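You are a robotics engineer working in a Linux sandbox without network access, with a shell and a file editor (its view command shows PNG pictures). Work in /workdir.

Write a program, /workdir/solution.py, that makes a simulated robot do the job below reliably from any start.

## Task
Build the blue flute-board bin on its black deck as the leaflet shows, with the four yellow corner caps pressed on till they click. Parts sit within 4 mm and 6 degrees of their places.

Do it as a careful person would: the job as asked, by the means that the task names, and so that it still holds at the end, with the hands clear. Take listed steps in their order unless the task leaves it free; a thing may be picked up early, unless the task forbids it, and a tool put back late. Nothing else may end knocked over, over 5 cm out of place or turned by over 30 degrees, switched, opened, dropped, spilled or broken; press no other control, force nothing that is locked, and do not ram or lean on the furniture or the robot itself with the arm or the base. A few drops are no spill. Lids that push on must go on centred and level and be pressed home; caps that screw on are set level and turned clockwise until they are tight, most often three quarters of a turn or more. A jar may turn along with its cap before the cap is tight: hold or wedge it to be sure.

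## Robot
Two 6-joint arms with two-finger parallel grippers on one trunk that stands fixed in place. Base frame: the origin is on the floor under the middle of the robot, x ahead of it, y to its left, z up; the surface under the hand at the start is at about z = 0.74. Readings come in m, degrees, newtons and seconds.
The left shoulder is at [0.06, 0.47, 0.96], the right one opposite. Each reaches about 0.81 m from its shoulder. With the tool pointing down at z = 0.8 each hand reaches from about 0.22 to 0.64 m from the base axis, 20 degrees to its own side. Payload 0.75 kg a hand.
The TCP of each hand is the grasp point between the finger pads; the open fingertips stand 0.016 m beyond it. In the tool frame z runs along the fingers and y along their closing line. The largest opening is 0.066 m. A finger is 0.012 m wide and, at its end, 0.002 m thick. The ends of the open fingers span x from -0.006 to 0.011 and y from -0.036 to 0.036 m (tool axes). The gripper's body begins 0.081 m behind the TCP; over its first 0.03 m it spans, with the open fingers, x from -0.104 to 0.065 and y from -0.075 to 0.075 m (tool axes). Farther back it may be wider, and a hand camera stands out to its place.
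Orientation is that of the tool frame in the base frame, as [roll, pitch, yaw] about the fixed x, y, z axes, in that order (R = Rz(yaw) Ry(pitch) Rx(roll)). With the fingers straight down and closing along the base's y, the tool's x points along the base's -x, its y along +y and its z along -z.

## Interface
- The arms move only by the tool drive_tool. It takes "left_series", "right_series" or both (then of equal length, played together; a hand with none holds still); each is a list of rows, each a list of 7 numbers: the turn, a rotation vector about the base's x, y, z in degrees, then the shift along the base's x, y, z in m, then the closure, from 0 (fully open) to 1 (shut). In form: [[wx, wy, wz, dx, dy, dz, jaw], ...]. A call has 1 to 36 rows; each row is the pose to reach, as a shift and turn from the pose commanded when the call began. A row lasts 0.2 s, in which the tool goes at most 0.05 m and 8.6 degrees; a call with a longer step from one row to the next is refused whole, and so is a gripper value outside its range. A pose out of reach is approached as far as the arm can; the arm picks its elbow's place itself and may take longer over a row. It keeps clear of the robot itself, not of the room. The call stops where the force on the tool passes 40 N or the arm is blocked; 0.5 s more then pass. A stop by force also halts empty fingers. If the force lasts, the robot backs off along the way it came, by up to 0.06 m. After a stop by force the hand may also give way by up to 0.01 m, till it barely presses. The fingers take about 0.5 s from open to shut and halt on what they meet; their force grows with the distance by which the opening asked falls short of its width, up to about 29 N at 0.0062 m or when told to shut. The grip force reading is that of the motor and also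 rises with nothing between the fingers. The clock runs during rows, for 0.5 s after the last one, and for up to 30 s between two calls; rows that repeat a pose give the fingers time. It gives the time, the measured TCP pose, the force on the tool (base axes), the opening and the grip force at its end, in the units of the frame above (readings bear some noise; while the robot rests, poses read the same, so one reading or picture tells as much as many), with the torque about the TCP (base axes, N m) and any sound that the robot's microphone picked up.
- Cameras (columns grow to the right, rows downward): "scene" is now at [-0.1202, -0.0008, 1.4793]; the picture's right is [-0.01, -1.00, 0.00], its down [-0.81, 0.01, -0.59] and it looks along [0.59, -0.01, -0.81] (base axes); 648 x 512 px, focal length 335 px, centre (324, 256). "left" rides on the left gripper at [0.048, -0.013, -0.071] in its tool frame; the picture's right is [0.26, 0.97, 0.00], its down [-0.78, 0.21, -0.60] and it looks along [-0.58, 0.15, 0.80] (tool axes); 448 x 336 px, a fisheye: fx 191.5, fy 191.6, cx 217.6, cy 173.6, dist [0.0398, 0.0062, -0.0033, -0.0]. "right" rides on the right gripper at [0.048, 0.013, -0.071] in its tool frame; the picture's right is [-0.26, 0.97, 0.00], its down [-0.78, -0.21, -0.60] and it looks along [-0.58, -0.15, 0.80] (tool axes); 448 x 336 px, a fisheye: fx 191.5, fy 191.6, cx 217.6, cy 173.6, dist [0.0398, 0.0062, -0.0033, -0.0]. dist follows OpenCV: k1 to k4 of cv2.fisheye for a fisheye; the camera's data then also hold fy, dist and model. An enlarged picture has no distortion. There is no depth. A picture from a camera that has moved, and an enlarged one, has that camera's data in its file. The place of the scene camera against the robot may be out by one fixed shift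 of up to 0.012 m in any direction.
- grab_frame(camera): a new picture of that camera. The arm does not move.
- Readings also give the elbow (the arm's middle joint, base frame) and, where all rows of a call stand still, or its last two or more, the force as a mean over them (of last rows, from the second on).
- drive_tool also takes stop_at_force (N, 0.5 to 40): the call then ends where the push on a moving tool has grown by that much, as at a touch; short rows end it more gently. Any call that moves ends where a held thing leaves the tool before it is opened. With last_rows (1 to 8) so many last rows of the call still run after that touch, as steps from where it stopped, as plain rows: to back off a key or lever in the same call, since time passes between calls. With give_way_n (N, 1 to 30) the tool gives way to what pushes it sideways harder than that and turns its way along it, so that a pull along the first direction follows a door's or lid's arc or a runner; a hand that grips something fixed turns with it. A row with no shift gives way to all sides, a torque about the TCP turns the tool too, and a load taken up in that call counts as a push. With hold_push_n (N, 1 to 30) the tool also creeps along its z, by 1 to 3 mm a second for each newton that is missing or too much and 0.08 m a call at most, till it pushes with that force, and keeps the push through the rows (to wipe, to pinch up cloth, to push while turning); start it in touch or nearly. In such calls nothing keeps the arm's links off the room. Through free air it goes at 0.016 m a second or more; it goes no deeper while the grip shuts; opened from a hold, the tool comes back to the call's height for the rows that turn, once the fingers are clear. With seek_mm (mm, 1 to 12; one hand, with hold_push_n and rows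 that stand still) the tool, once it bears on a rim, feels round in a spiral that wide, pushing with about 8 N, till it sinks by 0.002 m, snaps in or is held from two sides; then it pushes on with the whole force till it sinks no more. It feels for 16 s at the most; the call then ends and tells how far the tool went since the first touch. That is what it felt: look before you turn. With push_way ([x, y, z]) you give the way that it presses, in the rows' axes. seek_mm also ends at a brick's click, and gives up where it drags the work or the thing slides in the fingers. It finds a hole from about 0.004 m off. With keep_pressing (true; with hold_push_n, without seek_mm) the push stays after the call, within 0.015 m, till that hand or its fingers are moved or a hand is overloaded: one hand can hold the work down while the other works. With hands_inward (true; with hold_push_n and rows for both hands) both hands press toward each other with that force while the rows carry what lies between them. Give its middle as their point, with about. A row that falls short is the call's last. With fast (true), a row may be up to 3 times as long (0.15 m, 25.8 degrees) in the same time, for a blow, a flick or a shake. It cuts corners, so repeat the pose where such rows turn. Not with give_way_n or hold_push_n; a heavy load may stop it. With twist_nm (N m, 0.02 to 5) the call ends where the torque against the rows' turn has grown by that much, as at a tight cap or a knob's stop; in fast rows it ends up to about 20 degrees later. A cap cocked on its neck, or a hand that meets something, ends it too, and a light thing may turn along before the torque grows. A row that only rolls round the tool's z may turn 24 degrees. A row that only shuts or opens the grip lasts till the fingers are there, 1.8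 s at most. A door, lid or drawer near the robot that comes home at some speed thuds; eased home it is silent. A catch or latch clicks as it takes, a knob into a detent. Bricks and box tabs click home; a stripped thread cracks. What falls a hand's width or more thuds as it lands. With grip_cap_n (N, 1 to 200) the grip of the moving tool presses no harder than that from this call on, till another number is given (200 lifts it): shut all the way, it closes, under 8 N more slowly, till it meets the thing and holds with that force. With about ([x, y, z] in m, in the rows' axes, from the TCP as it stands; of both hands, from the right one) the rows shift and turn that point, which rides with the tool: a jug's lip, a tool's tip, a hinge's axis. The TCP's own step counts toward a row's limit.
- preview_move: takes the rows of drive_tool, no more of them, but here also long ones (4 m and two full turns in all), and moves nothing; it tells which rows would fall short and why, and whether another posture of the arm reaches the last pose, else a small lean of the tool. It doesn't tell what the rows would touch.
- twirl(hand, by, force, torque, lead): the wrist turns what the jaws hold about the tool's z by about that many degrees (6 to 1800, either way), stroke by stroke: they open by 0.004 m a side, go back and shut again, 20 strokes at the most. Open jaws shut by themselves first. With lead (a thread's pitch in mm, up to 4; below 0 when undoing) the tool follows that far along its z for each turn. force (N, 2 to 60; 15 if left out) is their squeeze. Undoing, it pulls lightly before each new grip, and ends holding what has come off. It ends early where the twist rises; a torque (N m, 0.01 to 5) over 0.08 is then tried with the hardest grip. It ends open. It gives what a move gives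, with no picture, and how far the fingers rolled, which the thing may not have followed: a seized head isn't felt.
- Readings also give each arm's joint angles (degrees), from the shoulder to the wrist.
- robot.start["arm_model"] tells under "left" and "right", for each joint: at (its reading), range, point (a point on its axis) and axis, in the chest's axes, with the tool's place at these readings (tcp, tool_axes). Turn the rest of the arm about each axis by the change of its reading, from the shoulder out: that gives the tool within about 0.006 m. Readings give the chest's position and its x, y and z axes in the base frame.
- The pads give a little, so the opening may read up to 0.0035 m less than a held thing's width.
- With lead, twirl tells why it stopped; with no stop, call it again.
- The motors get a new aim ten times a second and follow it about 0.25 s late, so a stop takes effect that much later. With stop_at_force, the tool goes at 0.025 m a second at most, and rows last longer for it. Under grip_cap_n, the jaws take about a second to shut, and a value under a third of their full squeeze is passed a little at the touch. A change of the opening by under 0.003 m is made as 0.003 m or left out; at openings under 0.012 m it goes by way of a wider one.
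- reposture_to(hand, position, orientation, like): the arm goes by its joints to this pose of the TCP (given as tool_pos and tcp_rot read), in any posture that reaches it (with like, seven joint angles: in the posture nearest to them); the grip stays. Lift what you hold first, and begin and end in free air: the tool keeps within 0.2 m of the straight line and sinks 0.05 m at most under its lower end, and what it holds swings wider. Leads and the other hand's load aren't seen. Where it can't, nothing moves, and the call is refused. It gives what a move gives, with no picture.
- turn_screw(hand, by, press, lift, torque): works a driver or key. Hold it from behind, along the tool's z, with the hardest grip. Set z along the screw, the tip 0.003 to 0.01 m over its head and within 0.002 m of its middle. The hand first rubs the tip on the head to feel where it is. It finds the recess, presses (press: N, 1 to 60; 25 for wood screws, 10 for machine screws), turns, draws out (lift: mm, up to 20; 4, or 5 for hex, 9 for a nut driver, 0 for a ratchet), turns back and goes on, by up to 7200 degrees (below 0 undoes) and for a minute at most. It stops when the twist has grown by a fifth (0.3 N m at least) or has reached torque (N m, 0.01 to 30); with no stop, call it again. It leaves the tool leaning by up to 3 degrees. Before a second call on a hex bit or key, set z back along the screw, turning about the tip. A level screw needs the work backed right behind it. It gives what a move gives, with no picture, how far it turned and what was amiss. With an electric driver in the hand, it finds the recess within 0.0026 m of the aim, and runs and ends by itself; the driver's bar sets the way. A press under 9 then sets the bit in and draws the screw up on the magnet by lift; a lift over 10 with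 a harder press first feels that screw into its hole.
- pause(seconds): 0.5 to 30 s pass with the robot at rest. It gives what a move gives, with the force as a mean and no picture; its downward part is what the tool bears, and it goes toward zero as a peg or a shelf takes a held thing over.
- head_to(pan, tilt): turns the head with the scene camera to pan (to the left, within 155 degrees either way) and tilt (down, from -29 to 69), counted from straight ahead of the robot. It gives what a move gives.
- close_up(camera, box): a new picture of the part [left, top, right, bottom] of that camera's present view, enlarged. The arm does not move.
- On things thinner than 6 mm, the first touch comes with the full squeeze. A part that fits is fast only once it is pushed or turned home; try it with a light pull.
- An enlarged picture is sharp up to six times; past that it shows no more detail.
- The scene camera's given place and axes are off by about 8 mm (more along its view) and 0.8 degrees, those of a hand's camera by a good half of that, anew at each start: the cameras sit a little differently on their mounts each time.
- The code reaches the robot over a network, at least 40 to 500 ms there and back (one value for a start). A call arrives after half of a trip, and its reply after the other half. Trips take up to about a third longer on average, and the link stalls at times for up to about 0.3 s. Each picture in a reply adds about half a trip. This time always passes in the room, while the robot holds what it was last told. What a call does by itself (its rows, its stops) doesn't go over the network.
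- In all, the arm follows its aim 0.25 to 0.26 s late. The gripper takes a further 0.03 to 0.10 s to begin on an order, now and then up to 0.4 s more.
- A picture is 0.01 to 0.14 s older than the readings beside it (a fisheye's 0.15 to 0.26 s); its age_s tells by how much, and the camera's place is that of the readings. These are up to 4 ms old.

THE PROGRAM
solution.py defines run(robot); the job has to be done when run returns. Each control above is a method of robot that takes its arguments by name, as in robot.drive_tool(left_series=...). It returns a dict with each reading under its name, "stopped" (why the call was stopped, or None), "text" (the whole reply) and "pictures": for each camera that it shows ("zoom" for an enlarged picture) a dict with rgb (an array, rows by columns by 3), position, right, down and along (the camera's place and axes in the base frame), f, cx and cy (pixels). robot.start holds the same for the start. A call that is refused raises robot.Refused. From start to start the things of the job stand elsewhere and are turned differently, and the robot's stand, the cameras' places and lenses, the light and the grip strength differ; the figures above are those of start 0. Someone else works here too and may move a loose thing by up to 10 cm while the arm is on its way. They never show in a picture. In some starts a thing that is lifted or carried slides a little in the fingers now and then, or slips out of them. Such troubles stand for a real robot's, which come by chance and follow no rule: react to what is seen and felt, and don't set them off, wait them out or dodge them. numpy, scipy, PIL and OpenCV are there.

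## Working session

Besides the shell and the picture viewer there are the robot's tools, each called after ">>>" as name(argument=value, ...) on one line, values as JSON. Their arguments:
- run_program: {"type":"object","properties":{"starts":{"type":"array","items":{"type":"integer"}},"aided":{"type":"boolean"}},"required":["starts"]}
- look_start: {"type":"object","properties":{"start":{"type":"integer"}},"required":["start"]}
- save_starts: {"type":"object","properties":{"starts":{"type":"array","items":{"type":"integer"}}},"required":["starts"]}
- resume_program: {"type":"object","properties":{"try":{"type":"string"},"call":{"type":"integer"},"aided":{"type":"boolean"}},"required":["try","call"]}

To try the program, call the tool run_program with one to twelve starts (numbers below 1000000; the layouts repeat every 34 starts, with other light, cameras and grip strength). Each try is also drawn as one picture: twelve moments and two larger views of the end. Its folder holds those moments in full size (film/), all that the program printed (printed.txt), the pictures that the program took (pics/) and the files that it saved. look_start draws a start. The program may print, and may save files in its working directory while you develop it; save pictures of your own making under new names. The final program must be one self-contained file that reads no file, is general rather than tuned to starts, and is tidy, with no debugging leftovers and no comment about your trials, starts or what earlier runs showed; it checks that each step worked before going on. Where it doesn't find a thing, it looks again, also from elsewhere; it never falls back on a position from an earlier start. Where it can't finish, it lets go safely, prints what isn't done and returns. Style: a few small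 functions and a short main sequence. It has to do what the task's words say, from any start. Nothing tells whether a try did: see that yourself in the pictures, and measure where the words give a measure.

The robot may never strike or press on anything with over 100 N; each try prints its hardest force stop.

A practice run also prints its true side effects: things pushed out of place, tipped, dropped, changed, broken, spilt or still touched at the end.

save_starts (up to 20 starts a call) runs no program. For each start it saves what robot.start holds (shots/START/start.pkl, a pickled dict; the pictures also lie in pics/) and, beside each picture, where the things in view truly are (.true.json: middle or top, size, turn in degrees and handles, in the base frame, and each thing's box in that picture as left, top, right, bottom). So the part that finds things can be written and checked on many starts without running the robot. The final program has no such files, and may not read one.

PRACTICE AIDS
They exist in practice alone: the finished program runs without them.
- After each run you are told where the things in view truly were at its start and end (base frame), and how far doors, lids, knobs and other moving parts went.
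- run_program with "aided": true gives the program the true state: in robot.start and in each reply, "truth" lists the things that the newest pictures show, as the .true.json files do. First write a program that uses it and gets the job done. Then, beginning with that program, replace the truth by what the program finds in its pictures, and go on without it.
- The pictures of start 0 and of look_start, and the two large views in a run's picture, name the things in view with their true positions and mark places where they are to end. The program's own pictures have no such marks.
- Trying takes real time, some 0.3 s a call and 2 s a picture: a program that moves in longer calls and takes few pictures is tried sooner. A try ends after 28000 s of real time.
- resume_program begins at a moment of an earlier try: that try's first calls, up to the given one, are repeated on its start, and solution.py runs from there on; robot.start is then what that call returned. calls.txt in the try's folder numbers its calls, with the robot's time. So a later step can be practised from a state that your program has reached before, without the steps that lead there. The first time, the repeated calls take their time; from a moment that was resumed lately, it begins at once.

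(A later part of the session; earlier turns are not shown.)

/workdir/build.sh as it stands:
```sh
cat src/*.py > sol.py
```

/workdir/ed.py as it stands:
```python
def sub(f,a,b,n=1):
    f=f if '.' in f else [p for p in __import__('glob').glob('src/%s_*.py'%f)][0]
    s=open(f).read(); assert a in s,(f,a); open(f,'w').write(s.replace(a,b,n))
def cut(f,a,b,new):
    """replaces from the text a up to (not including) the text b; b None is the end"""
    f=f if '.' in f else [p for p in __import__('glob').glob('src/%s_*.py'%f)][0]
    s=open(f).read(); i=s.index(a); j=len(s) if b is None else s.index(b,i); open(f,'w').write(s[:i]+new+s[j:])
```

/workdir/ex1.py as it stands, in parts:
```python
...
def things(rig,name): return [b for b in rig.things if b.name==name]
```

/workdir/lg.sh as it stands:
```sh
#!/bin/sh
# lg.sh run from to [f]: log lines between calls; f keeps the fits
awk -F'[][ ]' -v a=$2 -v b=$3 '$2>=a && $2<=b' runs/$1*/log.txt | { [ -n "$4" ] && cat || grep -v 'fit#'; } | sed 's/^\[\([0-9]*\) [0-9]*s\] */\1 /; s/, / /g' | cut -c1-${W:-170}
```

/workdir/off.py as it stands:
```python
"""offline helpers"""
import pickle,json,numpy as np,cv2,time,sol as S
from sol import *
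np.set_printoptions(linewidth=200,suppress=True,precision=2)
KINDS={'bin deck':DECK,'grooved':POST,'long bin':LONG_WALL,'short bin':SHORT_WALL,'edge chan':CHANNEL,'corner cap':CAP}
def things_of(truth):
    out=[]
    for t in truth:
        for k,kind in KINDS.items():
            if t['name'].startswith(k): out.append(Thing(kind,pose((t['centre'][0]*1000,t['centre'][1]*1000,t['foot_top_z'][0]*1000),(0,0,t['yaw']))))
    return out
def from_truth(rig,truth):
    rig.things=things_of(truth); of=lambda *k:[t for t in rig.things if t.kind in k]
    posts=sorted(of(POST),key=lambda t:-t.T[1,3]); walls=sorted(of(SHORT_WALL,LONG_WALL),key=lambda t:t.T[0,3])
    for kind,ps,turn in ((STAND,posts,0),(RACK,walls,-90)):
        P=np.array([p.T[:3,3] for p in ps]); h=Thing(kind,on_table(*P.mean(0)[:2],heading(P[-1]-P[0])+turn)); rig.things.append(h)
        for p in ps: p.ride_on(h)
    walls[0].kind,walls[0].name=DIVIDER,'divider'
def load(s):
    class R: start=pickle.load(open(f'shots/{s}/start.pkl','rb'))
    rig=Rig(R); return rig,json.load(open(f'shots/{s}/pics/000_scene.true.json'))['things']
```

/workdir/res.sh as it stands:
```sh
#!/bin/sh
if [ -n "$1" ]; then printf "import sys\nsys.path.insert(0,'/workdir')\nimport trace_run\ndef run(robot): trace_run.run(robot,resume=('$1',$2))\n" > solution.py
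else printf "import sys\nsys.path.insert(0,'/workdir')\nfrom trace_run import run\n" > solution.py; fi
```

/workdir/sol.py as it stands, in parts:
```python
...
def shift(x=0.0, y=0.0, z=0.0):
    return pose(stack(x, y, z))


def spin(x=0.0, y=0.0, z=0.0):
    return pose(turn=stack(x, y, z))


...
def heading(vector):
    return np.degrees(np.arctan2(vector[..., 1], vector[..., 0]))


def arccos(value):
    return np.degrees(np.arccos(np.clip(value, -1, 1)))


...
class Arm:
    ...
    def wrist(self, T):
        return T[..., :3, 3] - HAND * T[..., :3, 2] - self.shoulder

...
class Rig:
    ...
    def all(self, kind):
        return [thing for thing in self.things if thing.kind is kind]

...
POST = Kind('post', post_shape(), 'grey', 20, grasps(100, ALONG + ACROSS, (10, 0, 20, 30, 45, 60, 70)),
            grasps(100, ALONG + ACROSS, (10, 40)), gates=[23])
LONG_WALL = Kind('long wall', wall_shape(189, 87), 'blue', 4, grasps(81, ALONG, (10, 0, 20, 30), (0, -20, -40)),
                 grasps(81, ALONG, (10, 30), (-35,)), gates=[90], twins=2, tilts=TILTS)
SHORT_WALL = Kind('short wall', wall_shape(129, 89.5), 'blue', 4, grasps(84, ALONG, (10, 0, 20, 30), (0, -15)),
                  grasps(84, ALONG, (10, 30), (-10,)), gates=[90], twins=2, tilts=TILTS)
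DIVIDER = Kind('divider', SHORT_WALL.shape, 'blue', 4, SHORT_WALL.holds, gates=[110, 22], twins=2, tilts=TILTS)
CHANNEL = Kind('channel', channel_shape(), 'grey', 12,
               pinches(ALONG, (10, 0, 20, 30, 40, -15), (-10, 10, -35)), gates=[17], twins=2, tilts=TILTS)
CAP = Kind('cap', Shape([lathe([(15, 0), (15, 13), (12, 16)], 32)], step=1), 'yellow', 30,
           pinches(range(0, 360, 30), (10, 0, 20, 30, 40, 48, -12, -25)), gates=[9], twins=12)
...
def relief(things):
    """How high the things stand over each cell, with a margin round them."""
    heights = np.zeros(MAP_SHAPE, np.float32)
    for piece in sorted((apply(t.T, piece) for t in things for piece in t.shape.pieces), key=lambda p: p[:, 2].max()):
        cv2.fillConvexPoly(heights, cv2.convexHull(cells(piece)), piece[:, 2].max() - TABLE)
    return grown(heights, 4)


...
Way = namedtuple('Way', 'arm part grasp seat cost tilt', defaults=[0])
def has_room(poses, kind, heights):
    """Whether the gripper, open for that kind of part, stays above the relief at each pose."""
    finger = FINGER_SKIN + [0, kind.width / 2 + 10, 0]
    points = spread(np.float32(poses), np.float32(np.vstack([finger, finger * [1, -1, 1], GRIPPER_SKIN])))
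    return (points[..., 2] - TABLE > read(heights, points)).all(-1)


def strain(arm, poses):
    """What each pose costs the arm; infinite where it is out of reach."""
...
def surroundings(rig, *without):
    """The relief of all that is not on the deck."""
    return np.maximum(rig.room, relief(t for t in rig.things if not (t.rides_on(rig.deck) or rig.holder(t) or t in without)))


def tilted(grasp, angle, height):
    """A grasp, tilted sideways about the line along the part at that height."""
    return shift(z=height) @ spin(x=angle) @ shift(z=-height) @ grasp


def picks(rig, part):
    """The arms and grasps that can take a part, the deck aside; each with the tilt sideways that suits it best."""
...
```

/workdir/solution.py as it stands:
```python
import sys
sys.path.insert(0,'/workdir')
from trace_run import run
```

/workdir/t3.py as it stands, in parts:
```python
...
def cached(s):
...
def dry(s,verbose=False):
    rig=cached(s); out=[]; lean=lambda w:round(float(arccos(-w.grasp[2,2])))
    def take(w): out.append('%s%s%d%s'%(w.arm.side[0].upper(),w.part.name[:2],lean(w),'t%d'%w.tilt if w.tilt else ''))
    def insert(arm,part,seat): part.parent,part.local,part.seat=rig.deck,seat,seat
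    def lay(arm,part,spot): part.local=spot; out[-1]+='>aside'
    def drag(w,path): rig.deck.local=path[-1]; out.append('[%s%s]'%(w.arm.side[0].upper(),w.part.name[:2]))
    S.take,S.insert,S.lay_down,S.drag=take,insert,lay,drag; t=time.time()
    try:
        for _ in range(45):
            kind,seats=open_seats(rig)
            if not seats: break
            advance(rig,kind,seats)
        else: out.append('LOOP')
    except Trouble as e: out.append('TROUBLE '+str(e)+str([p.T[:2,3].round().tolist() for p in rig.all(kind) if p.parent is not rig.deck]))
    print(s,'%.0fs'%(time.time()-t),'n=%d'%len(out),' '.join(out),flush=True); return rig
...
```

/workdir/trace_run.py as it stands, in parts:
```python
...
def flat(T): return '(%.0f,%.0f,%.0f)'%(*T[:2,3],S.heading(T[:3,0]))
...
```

```bash
cd /workdir && sed -i 's/S.take,S.insert,S.lay_down,S.drag=take,insert,lay,drag;/S.take,S.insert,S.lay_down,S.drag=take,insert,lay,drag; S.look_around=lambda r:None;/' t3.py && cat > t11.py <<'E'
from t3 import *
rig=cached(17); print([(t.name,TR.flat(t.T)) for t in rig.things if not t.parent])
for p in rig.all(POST): rig.things.remove(p)
part=max(rig.all(CHANNEL),key=lambda c:c.T[0,3]); h=surroundings(rig,part)
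for arm in rig.arms:
  for g,c in CHANNEL.holds:
    poses=part.T@tilted(g,CHANNEL.tilts,g[2,3]); r=has_room(poses,CHANNEL,h); s=strain(arm,poses)
    if np.isfinite(s).any() or 0: print(arm.side,'head %.0f lean %.0f x %.0f'%(heading(-g[:3,0]),arccos(-g[2,2]),g[0,3]),r.astype(int),np.isfinite(s).astype(int),norm(arm.wrist(poses),axis=1).round())
E
python3 t11.py; python3 t3.py 18 19
```

```text
[('rack', '(458,435,-94)'), ('deck', '(438,210,1)'), ('stand', '(486,-52,-101)'), ('cap', '(634,106,0)'), ('cap', '(385,-296,8)'), ('cap', '(291,75,3)'), ('cap', '(239,-128,5)'), ('channel', '(319,-10,19)'), ('channel', '(611,-102,-82)')]
right head -0 lean 0 x -8 [1 1 1 0 0 0 0 0 0] [0 0 0 0 0 0 0 1 0] [666. 648. 685. 630. 704. 612. 722. 590. 746.]
right head -0 lean 0 x 12 [1 1 1 0 0 0 0 0 0] [0 0 0 0 0 0 0 1 0] [658. 639. 677. 620. 696. 602. 714. 580. 738.]
right head -0 lean 15 x -5 [1 1 1 0 0 0 0 0 0] [0 0 0 0 0 1 0 1 0] [644. 626. 663. 607. 682. 590. 700. 567. 724.]
right head -0 lean 15 x 15 [1 1 1 0 0 0 0 0 0] [0 0 0 0 0 1 0 1 0] [637. 618. 656. 600. 675. 582. 693. 559. 717.]
right head -0 lean 15 x -30 [1 1 1 0 0 0 0 0 0] [0 0 0 0 0 0 0 1 0] [654. 636. 672. 618. 691. 600. 709. 578. 733.]
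right head 180 lean 10 x 9 [1 1 1 0 0 0 0 0 0] [0 0 0 0 0 1 0 1 0] [645. 626. 664. 608. 683. 590. 702. 567. 726.]
right head 180 lean 10 x -11 [1 1 1 0 0 0 0 0 0] [0 0 0 0 0 0 0 1 0] [653. 634. 672. 616. 691. 598. 709. 576. 733.]
right head 180 lean 10 x 34 [1 1 1 0 0 0 0 0 0] [0 0 0 0 0 1 0 1 0] [636. 617. 655. 598. 675. 580. 694. 557. 718.]
right head 180 lean 0 x 8 [1 1 1 0 0 0 0 0 0] [0 0 0 0 0 0 0 1 0] [660. 641. 679. 623. 698. 605. 716. 582. 740.]
right head 180 lean 0 x -12 [1 1 1 0 0 0 0 0 0] [0 0 0 0 0 0 0 1 0] [669. 650. 687. 632. 706. 614. 724. 592. 748.]
right head 180 lean 0 x 32 [1 1 1 0 0 0 0 0 0] [0 0 0 0 0 1 0 1 0] [650. 631. 669. 612. 688. 594. 707. 571. 731.]
right head 180 lean 20 x 11 [1 1 1 0 0 0 0 0 0] [0 0 0 0 0 1 0 1 0] [633. 614. 651. 596. 670. 579. 688. 557. 711.]
right head 180 lean 20 x -9 [1 1 1 0 0 0 0 0 0] [0 0 0 0 0 1 0 1 0] [640. 621. 658. 603. 676. 586. 694. 564. 718.]
right head 180 lean 20 x 36 [1 1 1 0 0 0 0 0 0] [0 0 0 1 0 1 0 1 0] [625. 606. 644. 588. 662. 570. 681. 548. 704.]
right head 180 lean 30 x 13 [1 1 1 0 0 0 0 0 0] [0 0 0 1 0 1 0 1 0] [623. 606. 640. 589. 658. 572. 675. 552. 697.]
right head 180 lean 30 x -7 [1 1 1 0 0 0 0 0 0] [0 0 0 0 0 1 0 1 0] [629. 612. 646. 595. 663. 579. 680. 559. 702.]
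right head 180 lean 30 x 38 [1 1 1 0 0 0 0 0 0] [0 0 0 1 0 1 0 1 0] [616. 599. 634. 582. 651. 565. 669. 544. 691.]
right head 180 lean 40 x 15 [1 1 1 0 0 0 0 0 0] [0 0 0 1 0 1 0 1 0] [616. 601. 632. 586. 647. 571. 663. 553. 683.]
right head 180 lean 40 x -5 [1 1 1 0 0 0 0 0 0] [0 0 0 1 0 1 0 1 0] [621. 606. 637. 591. 652. 577. 667. 559. 687.]
right head 180 lean 40 x 40 [1 1 1 0 0 0 0 0 0] [0 0 0 1 0 1 0 1 0] [611. 595. 627. 580. 642. 565. 658. 547. 678.]
18 9s n=19 Rpo20 [Lpo] Rpo10 Rpo20 [Lpo] Rpo30 Llo10 Llo10 Lsh10 [Lsh] Lsh10 Ldi10 Rch20 [Lsh] Rch10 Rca10 Rca20 Rca30 TROUBLE no cap can be taken[]
19 17s n=19 Rpo30 [Lpo] Rpo30 Rpo30 [Lpo] Rpo30 Llo10 Llo10t6 Lsh10 [Llo] Lsh10 Ldi10 Lch30 [Lsh] Rch20 Rca10 Rca10 Lca20 Rca48
```

View /workdir/shots/17/pics/000_scene.png

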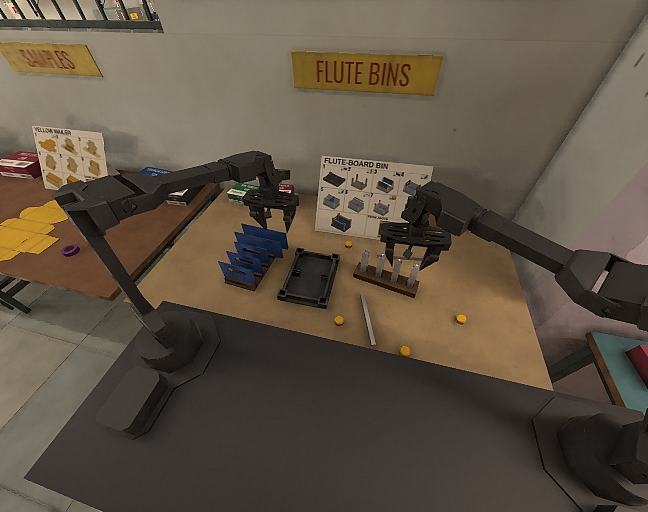

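```bash
cd /workdir && python3 - <<'E'
from ed import *
sub('g','''    """A grasp, tilted sideways about the line along the part at that height."""
    return shift(z=height) @ spin(x=angle) @ shift(z=-height) @ grasp''','''    """A grasp, tilted sideways about the line along the part at that height and raised as much as a fingertip dips."""
    return shift(z=height + np.abs(angle) / 4) @ spin(x=angle) @ shift(z=-height) @ grasp''')
E
sh build.sh; cat > t12.py <<'E'
from t5 import *
import off
for s in range(20):
    rig,tr=off.load(s); off.from_truth(rig,tr); rig.room=relief([rig.platform]); out=[]
    for kind in (POST,LONG_WALL,SHORT_WALL,DIVIDER,CHANNEL,CAP):
        parts=rig.all(kind); worst=[]
        while parts:
            ws=[min(picks(rig,p),key=lambda w:w.cost,default=Way(None,p,np.eye(4),None,99)) for p in parts]; w=min(ws,key=lambda w:w.cost); worst.append(w); parts.remove(w.part); rig.things.remove(w.part)
        w=max(worst,key=lambda w:w.cost,default=None)
        if w and w.cost>2: out.append('%s%s c%.1f l%.0f t%d'%(kind.name[:5],TR.flat(w.part.T),w.cost,arccos(-w.grasp[2,2]),w.tilt))
    print(s,' | '.join(out))
E
python3 t12.py; python3 t3.py 17
```

```text
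0 post(603,-93,-101) c2.6 l45 t0
1 
2 chann(241,-347,97) c2.8 l10 t6
3 
4 
5 post(677,-114,-96) c4.7 l60 t0 | long (702,399,-81) c5.4 l10 t18
6 cap(212,-315,16) c2.3 l25 t0
7 
8 cap(725,-267,-138) c2.8 l40 t0
9 cap(702,-181,-144) c3.1 l40 t0
10 
11 
12 post(642,-92,-74) c2.8 l45 t0
13 post(569,25,-81) c2.9 l45 t0
14 
15 post(662,-124,-76) c2.8 l45 t0
16 
17 chann(605,-88,-82) c5.9 l20 t12
18 
19 long (654,420,-84) c2.0 l10 t0
17 15s n=18 Lpo20 Rpo30 [Lpo] Rpo30 [Lpo] Rpo30 Llo10 Llo10 Lsh10 Lsh10 Ldi10 Lch10 Rch40t12 Rca30 Lca30 [Lsh] Rca10 Rca20
```

```bash
cd /workdir && ./res.sh && df -h . | tail -1 && du -sh runs
```

```text
/dev/vda        252G  4.7G   77G   6% /
3.1G	runs
```

>>> run_program(starts=[0,3,17,2,6,9], aided=true)

```text
start 0: the program ran to its end; ended at 1213 s after 1263 calls; force stops 0; side effects: none; picture: runs/029_start0/film.png
truly, at the start (base frame, m): bin deck middle [0.354, 0.103, 0.754], turned -59.0 degrees; grooved corner post middle [0.603, -0.093, 0.806], turned -101.0 degrees; grooved corner post middle [0.593, -0.147, 0.806], turned -11.0 degrees; grooved corner post middle [0.583, -0.201, 0.806], turned -101.0 degrees; grooved corner post middle [0.573, -0.255, 0.806], turned -11.0 degrees; long bin wall middle [0.559, 0.383, 0.791], turned -104.0 degrees; edge channel middle [0.494, -0.187, 0.748], turned -90.0 degrees; long bin wall middle [0.608, 0.371, 0.791], turned -104.0 degrees; edge channel middle [0.367, -0.362, 0.748], turned 153.0 degrees; short bin wall middle [0.414, 0.421, 0.793], turned -104.0 degrees; short bin wall middle [0.462, 0.408, 0.793], turned -104.0 degrees; short bin wall middle [0.511, 0.396, 0.793], turned -104.0 degrees; corner cap middle [0.568, 0.051, 0.748], turned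 -56.0 degrees; corner cap middle [0.309, -0.13, 0.748], turned 13.0 degrees; corner cap middle [0.365, -0.272, 0.748], turned -27.0 degrees; corner cap middle [0.23, -0.082, 0.748], turned 13.0 degrees
truly, at the end (base frame, m): bin deck middle [0.363, 0.047, 0.754], turned -102.0 degrees; grooved corner post middle [0.452, 0.13, 0.806], turned 168.0 degrees; grooved corner post middle [0.41, -0.066, 0.807], turned 78.0 degrees; grooved corner post middle [0.315, 0.159, 0.806], turned -102.0 degrees; grooved corner post middle [0.273, -0.036, 0.806], turned -12.0 degrees; long bin wall middle [0.294, 0.061, 0.811], turned 78.0 degrees; edge channel middle [0.431, 0.03, 0.85], turned -102.0 degrees; long bin wall middle [0.431, 0.031, 0.811], turned -102.0 degrees; edge channel middle [0.293, 0.061, 0.85], turned -102.0 degrees; short bin wall middle [0.362, 0.046, 0.791], turned 168.0 degrees; short bin wall middle [0.341, -0.051, 0.813], turned 167.0 degrees; short bin wall middle [0.383, 0.145, 0.813], turned -12.0 degrees; corner cap middle [0.452, 0.13, 0.866], turned -45.0 degrees; corner cap middle [0.41, -0.067, 0.866], turned 10.0 degrees; corner cap middle [0.273, -0.036, 0.866], turned -74.0 degrees; corner cap middle [0.315, 0.159, 0.866], turned -33.0 degrees
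Trouble: the channel stands off its seat
The bin is built.

start 3: the program ran to its end; ended at 1212 s after 1118 calls; force stops 0; side effects: none; picture: runs/029_start3/film.png
truly, at the start (base frame, m): bin deck middle [0.461, 0.038, 0.754], turned -4.0 degrees; grooved corner post middle [0.59, -0.194, 0.806], turned -89.0 degrees; grooved corner post middle [0.591, -0.249, 0.806], turned 1.0 degrees; grooved corner post middle [0.593, -0.304, 0.806], turned -89.0 degrees; grooved corner post middle [0.594, -0.359, 0.806], turned 1.0 degrees; long bin wall middle [0.479, 0.308, 0.791], turned -100.0 degrees; edge channel middle [0.491, -0.316, 0.748], turned 84.0 degrees; long bin wall middle [0.528, 0.299, 0.791], turned -100.0 degrees; edge channel middle [0.555, -0.488, 0.748], turned -29.0 degrees; short bin wall middle [0.331, 0.334, 0.793], turned -100.0 degrees; short bin wall middle [0.381, 0.325, 0.793], turned -100.0 degrees; short bin wall middle [0.43, 0.317, 0.793], turned -100.0 degrees; corner cap middle [0.255, 0.087, 0.748], turned -88.0 degrees; corner cap middle [0.262, -0.043, 0.748], turned 177.0 degrees; corner cap middle [0.383, -0.186, 0.748], turned 84.0 degrees; corner cap middle [0.512, -0.101, 0.748], turned -179.0 degrees
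truly, at the end (base frame, m): bin deck middle [0.374, 0.034, 0.754], turned 173.0 degrees; grooved corner post middle [0.266, -0.023, 0.806], turned -7.0 degrees; grooved corner post middle [0.482, 0.091, 0.806], turned 173.0 degrees; grooved corner post middle [0.464, -0.048, 0.806], turned 83.0 degrees; grooved corner post middle [0.284, 0.116, 0.806], turned -97.0 degrees; long bin wall middle [0.365, -0.035, 0.811], turned -7.0 degrees; edge channel middle [0.365, -0.035, 0.85], turned -7.0 degrees; long bin wall middle [0.383, 0.103, 0.811], turned -7.0 degrees; edge channel middle [0.382, 0.104, 0.85], turned -7.0 degrees; short bin wall middle [0.374, 0.035, 0.791], turned -97.0 degrees; short bin wall middle [0.473, 0.022, 0.813], turned -97.0 degrees; short bin wall middle [0.275, 0.048, 0.813], turned -97.0 degrees; corner cap middle [0.482, 0.091, 0.866], turned -19.0 degrees; corner cap middle [0.266, -0.023, 0.866], turned 169.0 degrees; corner cap middle [0.284, 0.116, 0.866], turned 111.0 degrees; corner cap middle [0.464, -0.048, 0.866], turned 160.0 degrees
The bin is built.

start 17: the program ran to its end; ended at 1544 s after 1676 calls; force stops 0; side effects: none; picture: runs/029_start17/film.png
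truly, at the start (base frame, m): bin deck middle [0.43, 0.222, 0.754], turned -179.0 degrees; grooved corner post middle [0.494, 0.042, 0.806], turned -101.0 degrees; grooved corner post middle [0.484, -0.012, 0.806], turned -11.0 degrees; grooved corner post middle [0.474, -0.066, 0.806], turned -101.0 degrees; grooved corner post middle [0.463, -0.12, 0.806], turned -11.0 degrees; long bin wall middle [0.5, 0.444, 0.791], turned -94.0 degrees; edge channel middle [0.605, -0.088, 0.748], turned -82.0 degrees; long bin wall middle [0.549, 0.44, 0.791], turned -94.0 degrees; edge channel middle [0.312, 0.002, 0.748], turned -161.0 degrees; short bin wall middle [0.35, 0.455, 0.793], turned -94.0 degrees; short bin wall middle [0.4, 0.451, 0.793], turned -94.0 degrees; short bin wall middle [0.45, 0.448, 0.793], turned -94.0 degrees; corner cap middle [0.283, 0.087, 0.748], turned -158.0 degrees; corner cap middle [0.626, 0.12, 0.748], turned 37.0 degrees; corner cap middle [0.379, -0.283, 0.748], turned 153.0 degrees; corner cap middle [0.233, -0.116, 0.748], turned 154.0 degrees
truly, at the end (base frame, m): bin deck middle [0.32, -0.023, 0.754], turned -89.0 degrees; grooved corner post middle [0.248, 0.077, 0.806], turned -90.0 degrees; grooved corner post middle [0.391, -0.122, 0.806], turned 91.0 degrees; grooved corner post middle [0.251, -0.124, 0.806], turned 1.0 degrees; grooved corner post middle [0.389, 0.078, 0.806], turned -179.0 degrees; long bin wall middle [0.249, -0.025, 0.811], turned 91.0 degrees; edge channel middle [0.39, -0.023, 0.85], turned -89.0 degrees; long bin wall middle [0.39, -0.023, 0.811], turned -89.0 degrees; edge channel middle [0.249, -0.025, 0.85], turned -89.0 degrees; short bin wall middle [0.319, -0.023, 0.791], turned -179.0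 degrees; short bin wall middle [0.318, 0.078, 0.813], turned -179.0 degrees; short bin wall middle [0.32, -0.123, 0.813], turned -180.0 degrees; corner cap middle [0.251, -0.124, 0.866], turned -169.0 degrees; corner cap middle [0.391, -0.122, 0.866], turned 79.0 degrees; corner cap middle [0.248, 0.077, 0.866], turned -126.0 degrees; corner cap middle [0.389, 0.078, 0.866], turned -1.0 degrees
Trouble: the post does not enter its seat
Trouble: the post does not enter its seat
Trouble: the post does not enter its seat
Trouble: the post does not enter its seat
Trouble: the divider does not enter its seat
Trouble: the channel is not where it was
The bin is built.

start 2: the program ran to its end; ended at 1001 s after 1078 calls; force stops 0; side effects: none; picture: runs/029_start2/film.png
truly, at the start (base frame, m): bin deck middle [0.449, 0.019, 0.754], turned 85.0 degrees; grooved corner post middle [0.48, -0.224, 0.806], turned -119.0 degrees; grooved corner post middle [0.454, -0.272, 0.806], turned -29.0 degrees; grooved corner post middle [0.427, -0.32, 0.806], turned -119.0 degrees; grooved corner post middle [0.4, -0.368, 0.806], turned -29.0 degrees; long bin wall middle [0.485, 0.31, 0.791], turned -58.0 degrees; edge channel middle [0.621, -0.188, 0.748], turned -91.0 degrees; long bin wall middle [0.527, 0.337, 0.791], turned -58.0 degrees; edge channel middle [0.241, -0.347, 0.748], turned 97.0 degrees; short bin wall middle [0.358, 0.23, 0.793], turned -58.0 degrees; short bin wall middle [0.401, 0.256, 0.793], turned -58.0 degrees; short bin wall middle [0.443, 0.283, 0.793], turned -58.0 degrees; corner cap middle [0.548, -0.147, 0.748], turned -173.0 degrees; corner cap middle [0.225, -0.071, 0.748], turned -163.0 degrees; corner cap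 middle [0.289, -0.131, 0.748], turned 161.0 degrees; corner cap middle [0.37, -0.141, 0.748], turned -24.0 degrees
truly, at the end (base frame, m): bin deck middle [0.431, 0.033, 0.754], turned -144.0 degrees; grooved corner post middle [0.39, -0.082, 0.806], turned 36.0 degrees; grooved corner post middle [0.471, 0.148, 0.806], turned -144.0 degrees; grooved corner post middle [0.309, 0.032, 0.806], turned -54.0 degrees; grooved corner post middle [0.553, 0.035, 0.806], turned 126.0 degrees; long bin wall middle [0.39, 0.09, 0.811], turned 36.0 degrees; edge channel middle [0.39, 0.09, 0.85], turned -144.0 degrees; long bin wall middle [0.473, -0.023, 0.811], turned 36.0 degrees; edge channel middle [0.473, -0.023, 0.85], turned 36.0 degrees; short bin wall middle [0.431, 0.034, 0.791], turned -54.0 degrees; short bin wall middle [0.512, 0.091, 0.813], turned -54.0 degrees; short bin wall middle [0.35, -0.026, 0.813], turned -54.0 degrees; corner cap middle [0.39, -0.082, 0.866], turned 175.0 degrees; corner cap middle [0.471, 0.148, 0.866], turned -51.0 degrees; corner cap middle [0.309, 0.032, 0.866], turned -80.0 degrees; corner cap middle [0.553, 0.035, 0.866], turned -93.0 degrees
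The bin is built.

start 6: the program ran to its end; ended at 857 s after 869 calls; force stops 0; side effects: none; picture: runs/029_start6/film.png
truly, at the start (base frame, m): bin deck middle [0.294, 0.158, 0.754], turned 83.0 degrees; grooved corner post middle [0.406, -0.144, 0.806], turned -74.0 degrees; grooved corner post middle [0.421, -0.197, 0.806], turned 16.0 degrees; grooved corner post middle [0.436, -0.25, 0.806], turned -74.0 degrees; grooved corner post middle [0.451, -0.303, 0.806], turned 16.0 degrees; long bin wall middle [0.368, 0.424, 0.791], turned -93.0 degrees; edge channel middle [0.244, -0.141, 0.748], turned -84.0 degrees; long bin wall middle [0.418, 0.421, 0.791], turned -93.0 degrees; edge channel middle [0.285, -0.016, 0.748], turned -2.0 degrees; short bin wall middle [0.218, 0.432, 0.793], turned -93.0 degrees; short bin wall middle [0.268, 0.429, 0.793], turned -93.0 degrees; short bin wall middle [0.318, 0.426, 0.793], turned -93.0 degrees; corner cap middle [0.305, -0.152, 0.748], turned 8.0 degrees; corner cap middle [0.546, -0.16, 0.748], turned 39.0 degrees; corner cap middle [0.212, -0.315, 0.748], turned 16.0 degrees; corner cap middle [0.304, -0.063, 0.748], turned -169.0 degrees
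truly, at the end (base frame, m): bin deck middle [0.356, 0.165, 0.754], turned -119.0 degrees; grooved corner post middle [0.246, 0.111, 0.806], turned -29.0 degrees; grooved corner post middle [0.369, 0.044, 0.806], turned 61.0 degrees; grooved corner post middle [0.465, 0.22, 0.806], turned 152.0 degrees; grooved corner post middle [0.342, 0.287, 0.806], turned -119.0 degrees; long bin wall middle [0.418, 0.132, 0.811], turned -119.0 degrees; edge channel middle [0.255, -0.143, 0.746], turned -82.0 degrees; long bin wall middle [0.294, 0.199, 0.811], turned -119.0 degrees; edge channel middle [0.294, 0.2, 0.85], turned -119.0 degrees; short bin wall middle [0.355, 0.166, 0.791], turned -29.0 degrees; short bin wall middle [0.403, 0.253, 0.813], turned -29.0 degrees; short bin wall middle [0.307, 0.078, 0.813], turned -29.0 degrees; corner cap middle [0.305, -0.152, 0.748], turned 8.0 degrees; corner cap middle [0.546, -0.16, 0.748], turned 39.0 degrees; corner cap middle [0.212, -0.315, 0.748], turned 16.0 degrees; corner cap middle [0.304, -0.063, 0.748], turned -169.0 degrees
Trouble: the divider stands off its seat
Trouble: the channel is not where it was
Trouble: the channel is not where it was
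Trouble: no channel can be taken
Trouble: the channel is not where it was
Trouble: no channel can be taken
Trouble: the channel is not where it was
Not finished. Still to be set: 1 channel, 4 cap

start 9: the program ran to its end; ended at 438 s after 331 calls; force stops 5, the hardest at 40 N; side effects: none; picture: runs/029_start9/film.png
truly, at the start (base frame, m): bin deck middle [0.564, -0.007, 0.754], turned -110.0 degrees; grooved corner post middle [0.557, -0.202, 0.806], turned -117.0 degrees; grooved corner post middle [0.532, -0.251, 0.806], turned -27.0 degrees; grooved corner post middle [0.507, -0.3, 0.806], turned -117.0 degrees; grooved corner post middle [0.483, -0.349, 0.806], turned -27.0 degrees; long bin wall middle [0.444, 0.323, 0.791], turned -96.0 degrees; edge channel middle [0.335, -0.32, 0.748], turned -83.0 degrees; long bin wall middle [0.494, 0.318, 0.791], turned -96.0 degrees; edge channel middle [0.405, -0.203, 0.748], turned -98.0 degrees; short bin wall middle [0.295, 0.34, 0.793], turned -96.0 degrees; short bin wall middle [0.344, 0.334, 0.793], turned -96.0 degrees; short bin wall middle [0.394, 0.329, 0.793], turned -96.0 degrees; corner cap middle [0.309, -0.196, 0.748], turned 69.0 degrees; corner cap middle [0.702, -0.181, 0.748], turned -144.0 degrees; corner cap middle [0.391, -0.017, 0.748], turned 92.0 degrees; corner cap middle [0.708, -0.291, 0.748], turned 144.0 degrees
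truly, at the end (base frame, m): bin deck middle [0.508, -0.004, 0.754], turned -80.0 degrees; grooved corner post middle [0.654, -0.199, 0.75], turned 159.0 degrees; grooved corner post middle [0.532, -0.251, 0.806], turned -26.0 degrees; grooved corner post middle [0.595, -0.09, 0.806], turned 100.0 degrees; grooved corner post middle [0.457, -0.115, 0.806], turned 10.0 degrees; long bin wall middle [0.444, 0.323, 0.791], turned -96.0 degrees; edge channel middle [0.335, -0.32, 0.748], turned -83.0 degrees; long bin wall middle [0.494, 0.318, 0.791], turned -96.0 degrees; edge channel middle [0.405, -0.203, 0.748], turned -98.0 degrees; short bin wall middle [0.295, 0.34, 0.793], turned -96.0 degrees; short bin wall middle [0.344, 0.334, 0.793], turned -96.0 degrees; short bin wall middle [0.394, 0.329, 0.793], turned -96.0 degrees; corner cap middle [0.309, -0.196, 0.748], turned 69.0 degrees; corner cap middle [0.702, -0.181, 0.748], turned -144.0 degrees; corner cap middle [0.391, -0.017, 0.748], turned 92.0 degrees; corner cap middle [0.708, -0.291, 0.748], turned 144.0 degrees
Trouble: the post does not enter its seat
Trouble: the post is not where it was
Trouble: the post is not where it was
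Trouble: the post is not where it was
Trouble: the post is not where it was
Trouble: the post is not where it was
Not finished. Still to be set: 2 post, 2 long wall, 2 short wall, 1 divider, 2 channel, 4 cap
```

```bash
cd /workdir && W=190 ./lg.sh 029_start9 150 340; 
```

```text
151 offset [-1.0 -2.7 24.7 -0.5 -0.1 -1.3] grip [0.2 0.2 0.5] lean [-0.0 0.0] Fz 4.7
156 offset [-4.5 -2.4 35.5 -0.6 0.3 -1.0] grip [0.3 -0.1 0.4] lean [0.0 -0.0] Fz 0.8
161 offset [2.5 -2.4 50.2 -1.1 -1.1 -0.8] grip [0.3 -0.2 0.3] lean [-0.0 0.0] Fz -0.6
166 offset [-0.7 0.0 34.9 -0.2 -0.3 -0.9] grip [0.2 0.1 0.4] lean [0.0 0.0] Fz 0.0
170 offset [-1.2 -2.6 25.2 -0.5 0.0 -0.8] grip [0.2 0.0 0.4] lean [-0.0 0.0] Fz 3.4
175 offset [-2.9 -2.1 35.6 -0.3 0.1 -1.0] grip [0.3 -0.1 0.4] lean [-0.0 0.0] Fz 2.3
175 TROUBLE the post does not enter its seat
179 SURVEY
183 DIFFERS ['post(654,-199,159) e[-98.0 -2.0 57.0] a174 tilt90' 'post(268,-585,110) e[2.0 19.0 -4.0] a-0 tilt30']
183 DRAG left deck (554,-5,70) lean 10 head -110 tilt 0 cost 0.0 (554,-5,70) -> (498,-4,99) 5
212 press 5 sank 0.0 F [-2.0 1.8 9.2] opening 7.7
217 SURVEY
221 DIFFERS ['post(654,-199,159) e[-97.0 -1.0 57.0] a174 tilt90' 'post(268,-585,110) e[2.0 19.0 -3.0] a-1 tilt30']
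221 INSERT post (-100,-70,0) joints [40 68 33 -22 55 39]
227 offset [9.9 -18.0 153.4 -3.5 -1.2 -1.1] grip [0.1 0.2 0.4] lean [0.0 0.0] Fz 4.2
232 offset [-6.5 7.9 27.7 -0.4 -0.4 2.0] grip [0.3 -0.2 0.3] lean [-0.0 -0.0] Fz 4.3
237 offset [-0.7 1.2 26.1 0.7 0.3 -0.7] grip [0.0 0.4 0.5] lean [-0.0 0.0] Fz 3.5
242 offset [-0.1 -1.1 28.1 -0.1 -0.4 0.5] grip [0.2 0.1 0.4] lean [0.0 0.0] Fz 2.8
247 offset [0.1 -1.0 28.0 -0.3 0.3 -0.2] grip [0.1 0.2 0.5] lean [0.0 0.0] Fz 4.2
251 offset [0.5 1.3 14.7 0.6 -0.4 -0.3] grip [-0.1 0.5 1.4] lean [0.0 0.0] Fz 4.3
254 press 10 sank 2.8 F [2.2 0.9 11.3] opening 19.0
257 offset [0.2 -0.2 0.1 -0.7 -0.0 0.5] grip [-0.0 0.1 0.8] lean [-0.0 -0.0] Fz 8.0
262 seated [0.2 0.4 -0.2 0.5 -0.0 0.0]
264 SURVEY
268 DIFFERS ['post(654,-199,159) e[-97.0 -1.0 57.0] a175 tilt90']
268 TAKE right post (546,-199,-26) lean 45 head 65 tilt 0 cost 3.1
275 TROUBLE the post is not where it was
278 SURVEY
282 DIFFERS ['post(654,-199,159) e[-97.0 -1.0 57.0] a176 tilt90']
282 TAKE right post (546,-199,-25) lean 45 head 66 tilt 0 cost 3.0
288 TROUBLE the post is not where it was
291 SURVEY
295 DIFFERS ['post(654,-199,159) e[-97.0 -1.0 57.0] a176 tilt90']
295 TAKE right post (546,-199,-24) lean 45 head 66 tilt 0 cost 3.0
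301 TROUBLE the post is not where it was
304 SURVEY
308 DIFFERS ['post(654,-199,159) e[-97.0 -1.0 57.0] a178 tilt90']
308 TAKE right post (547,-199,-23) lean 45 head 67 tilt 0 cost 2.9
314 TROUBLE the post is not where it was
317 SURVEY
321 DIFFERS ['post(654,-199,159) e[-97.0 -1.0 57.0] a179 tilt90']
321 TAKE right post (547,-199,-22) lean 45 head 68 tilt 0 cost 2.9
327 TROUBLE the post is not where it was
```

View /workdir/runs/029_start9/film.png

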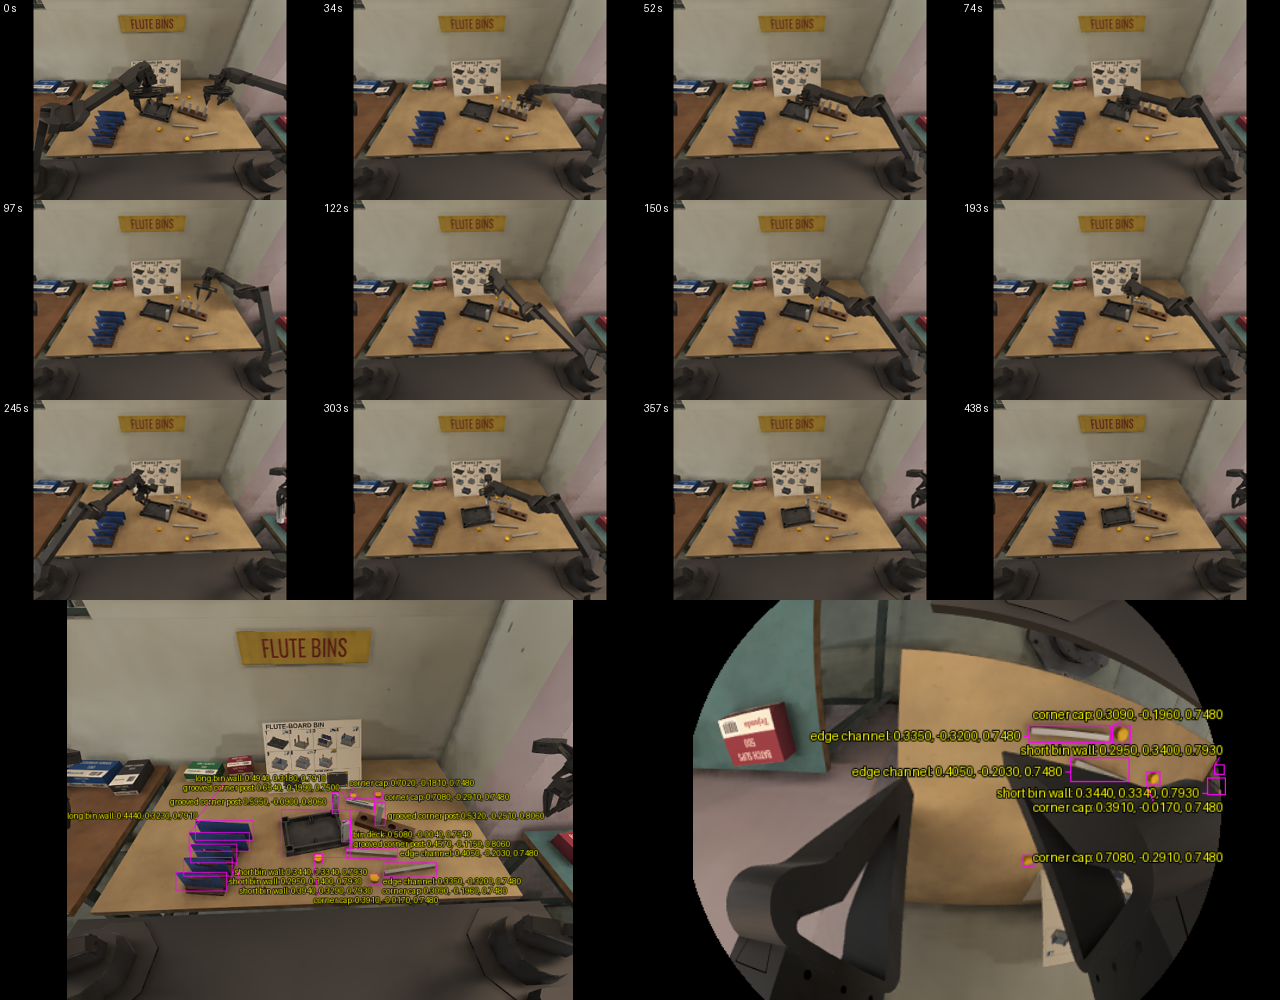

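```bash
cd /workdir && W=190 ./lg.sh 029_start9 0 150; ls runs/029_start9/film
```

```text
8 SURVEY
12 TAKE right post (472,-348,-27) lean 10 head -27 tilt 0 cost 0.0
32 INSERT post (-100,70,-90) joints [48 61 43 -11 75 71]
39 offset [-6.7 7.6 151.6 1.5 -0.6 1.4] grip [0.3 -0.1 -0.9] lean [0.0 0.0] Fz 5.6
44 offset [1.5 2.0 26.8 0.2 0.3 -1.2] grip [0.2 0.1 -0.9] lean [0.0 -0.0] Fz 4.0
49 offset [-1.9 1.6 27.6 0.1 0.0 0.5] grip [0.3 -0.1 -0.9] lean [0.0 0.0] Fz 3.7
54 offset [-2.2 0.6 26.1 0.0 0.2 0.0] grip [0.3 -0.1 -0.9] lean [0.0 -0.0] Fz 4.4
59 offset [0.9 0.2 25.7 0.1 0.0 -0.1] grip [0.2 0.0 -0.9] lean [0.0 -0.0] Fz 2.8
63 offset [0.2 0.2 16.5 -0.2 -0.3 0.0] grip [0.4 -0.3 -1.0] lean [0.0 0.0] Fz 4.9
66 press 10 sank 1.4 F [-9.8 -11.4 9.2] opening 19.2
69 offset [-0.5 -0.2 0.3 -0.1 0.4 -0.3] grip [0.2 -0.0 -0.8] lean [0.0 0.0] Fz 9.6
74 seated [-0.5 -0.1 0.5 0.0 0.3 -0.2]
76 SURVEY
80 TAKE right post (496,-298,-116) lean 30 head 154 tilt 0 cost 3.1
104 INSERT post (-100,-70,0) joints [41 74 20 -28 75 64]
106 says ['stopped in row 30 (right hand): the force on the tool passed its limit at 40 N (the readings are from after the stop); the commanded pose is now the m']
107 says ['stopped (right hand): the force on the tool passed its limit at 40 N (the readings are from after the stop); the commanded pose is now the measured on']
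108 says ['stopped in row 1 (right hand): the force on the tool passed its limit at 40 N (the readings are from after the stop); the commanded pose is now the me']
109 says ['stopped (right hand): the force on the tool passed its limit at 40 N (the readings are from after the stop); the commanded pose is now the measured on']
113 offset [-206.5 56.3 138.6 29.8 51.3 32.2] grip [0.4 -0.6 0.2] lean [0.0 -0.0] Fz -55.5
114 says ['stopped in row 2 (right hand): the force on the tool passed its limit at 40 N (the readings are from after the stop); the commanded pose is now the me']
122 offset [-6.0 7.5 34.9 -0.4 0.2 -1.5] grip [0.5 -0.3 0.2] lean [0.0 -0.0] Fz 1.0
127 offset [1.6 -3.3 53.1 -1.7 -1.4 -0.6] grip [0.4 -0.3 0.2] lean [-0.0 0.0] Fz -1.2
132 offset [-2.4 -0.6 34.5 0.1 -0.0 -1.2] grip [0.3 -0.1 0.4] lean [-0.0 0.0] Fz 2.6
137 offset [-0.4 -1.7 36.4 -0.6 -0.1 -0.7] grip [0.2 -0.0 0.4] lean [0.0 0.0] Fz 3.1
142 offset [-2.5 -2.0 35.4 -0.4 -0.0 -1.0] grip [0.3 -0.1 0.4] lean [-0.0 -0.0] Fz 3.3
147 offset [-1.1 -0.4 35.9 -0.1 -0.2 -1.1] grip [0.3 0.0 0.4] lean [0.0 -0.0] Fz 2.3
00_0s.png
01_34s.png
02_52s.png
03_74s.png
04_97s.png
05_122s.png
06_150s.png
07_193s.png
08_245s.png
09_303s.png
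10_357s.png
11_438s.png
```

```bash
cd /workdir && grep -n 'fit#' runs/029_start9/log.txt | awk -F'[][ ]' '$2>=100 && $2<=135' | cut -c1-200; sed -n 104,116p runs/029_start9/calls.txt; python3 - <<'E'
import cv2,numpy as np
a=[cv2.imread('runs/029_start9/film/'+f) for f in ('04_97s.png','05_122s.png','06_150s.png','07_193s.png')]
print(a[0].shape); h,w=a[0].shape[:2]
a=[cv2.resize(i[int(h*.2):int(h*.8),int(w*.35):],None,fx=2,fy=2,interpolation=cv2.INTER_CUBIC) for i in a]
cv2.imwrite('v/m.png',np.vstack([np.hstack(a[:2]),np.hstack(a[2:])]))
E
```

```text
56:[104 151s] fit#041 0.2s po=0.75 | 
62:[110 164s] fit#042 0.2s ra=0.00 di=0.00 wa=0.00 wa=0.00 wa=0.00 wa=0.00 de=0.40 st=0.85 po=0.00 po=0.56 po=0.00 ca=0.00 ca=0.20 ca=0.00 ca=0.00 ch=0.49 ch=0.00 | hand[-4.3 3.5 -0.9 -0.6 0.8 -3.4]
63:[110 164s] fit#043 0.1s ra=0.00 di=0.00 wa=0.00 wa=0.00 wa=0.00 wa=0.00 de=0.40 st=0.85 po=0.00 po=0.58 po=0.00 ca=0.00 ca=0.20 ca=0.00 ca=0.00 ch=0.47 ch=0.00 | 
64:[110 164s] fit#044 0.2s ra=0.00 di=0.00 wa=0.00 wa=0.00 wa=0.00 wa=0.00 de=0.40 st=0.85 po=0.00 po=0.60 po=0.00 ca=0.00 ca=0.20 ca=0.00 ca=0.00 ch=0.48 ch=0.00 | hand[5.1 8.3 -2.3 -2.6 -1.4 -2.0]
65:[110 164s] fit#045 0.2s ra=0.00 di=0.00 wa=0.00 wa=0.00 wa=0.00 wa=0.00 de=0.40 st=0.84 po=0.00 po=0.56 po=0.00 ca=0.00 ca=0.20 ca=0.00 ca=0.00 ch=0.48 ch=0.00 | 
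66:[113 169s] fit#046 0.4s po=0.82 de=0.76 po=0.84 | 
69:[122 196s] fit#047 0.2s po=0.75 de=0.75 po=0.88 | hand[5.8 -4.4 -4.7 -0.1 -0.2 0.6]
71:[127 202s] fit#048 0.2s po=0.77 de=0.80 po=0.85 | hand[1.0 -1.4 -0.8 -0.1 -0.7 -0.2]
73:[132 207s] fit#049 0.3s po=0.77 de=0.77 po=0.87 | 
104 113.6 s close_up
105 115.3 s drive_tool
106 122.5 s drive_tool
107 124.8 s reposture_to
108 127.4 s drive_tool
109 129.1 s reposture_to
110 129.2 s grab_frame
111 133.0 s grab_frame
112 133.6 s close_up
113 133.8 s close_up
114 136.0 s drive_tool
115 142.8 s drive_tool
116 149.7 s drive_tool
(400, 640, 3)
```

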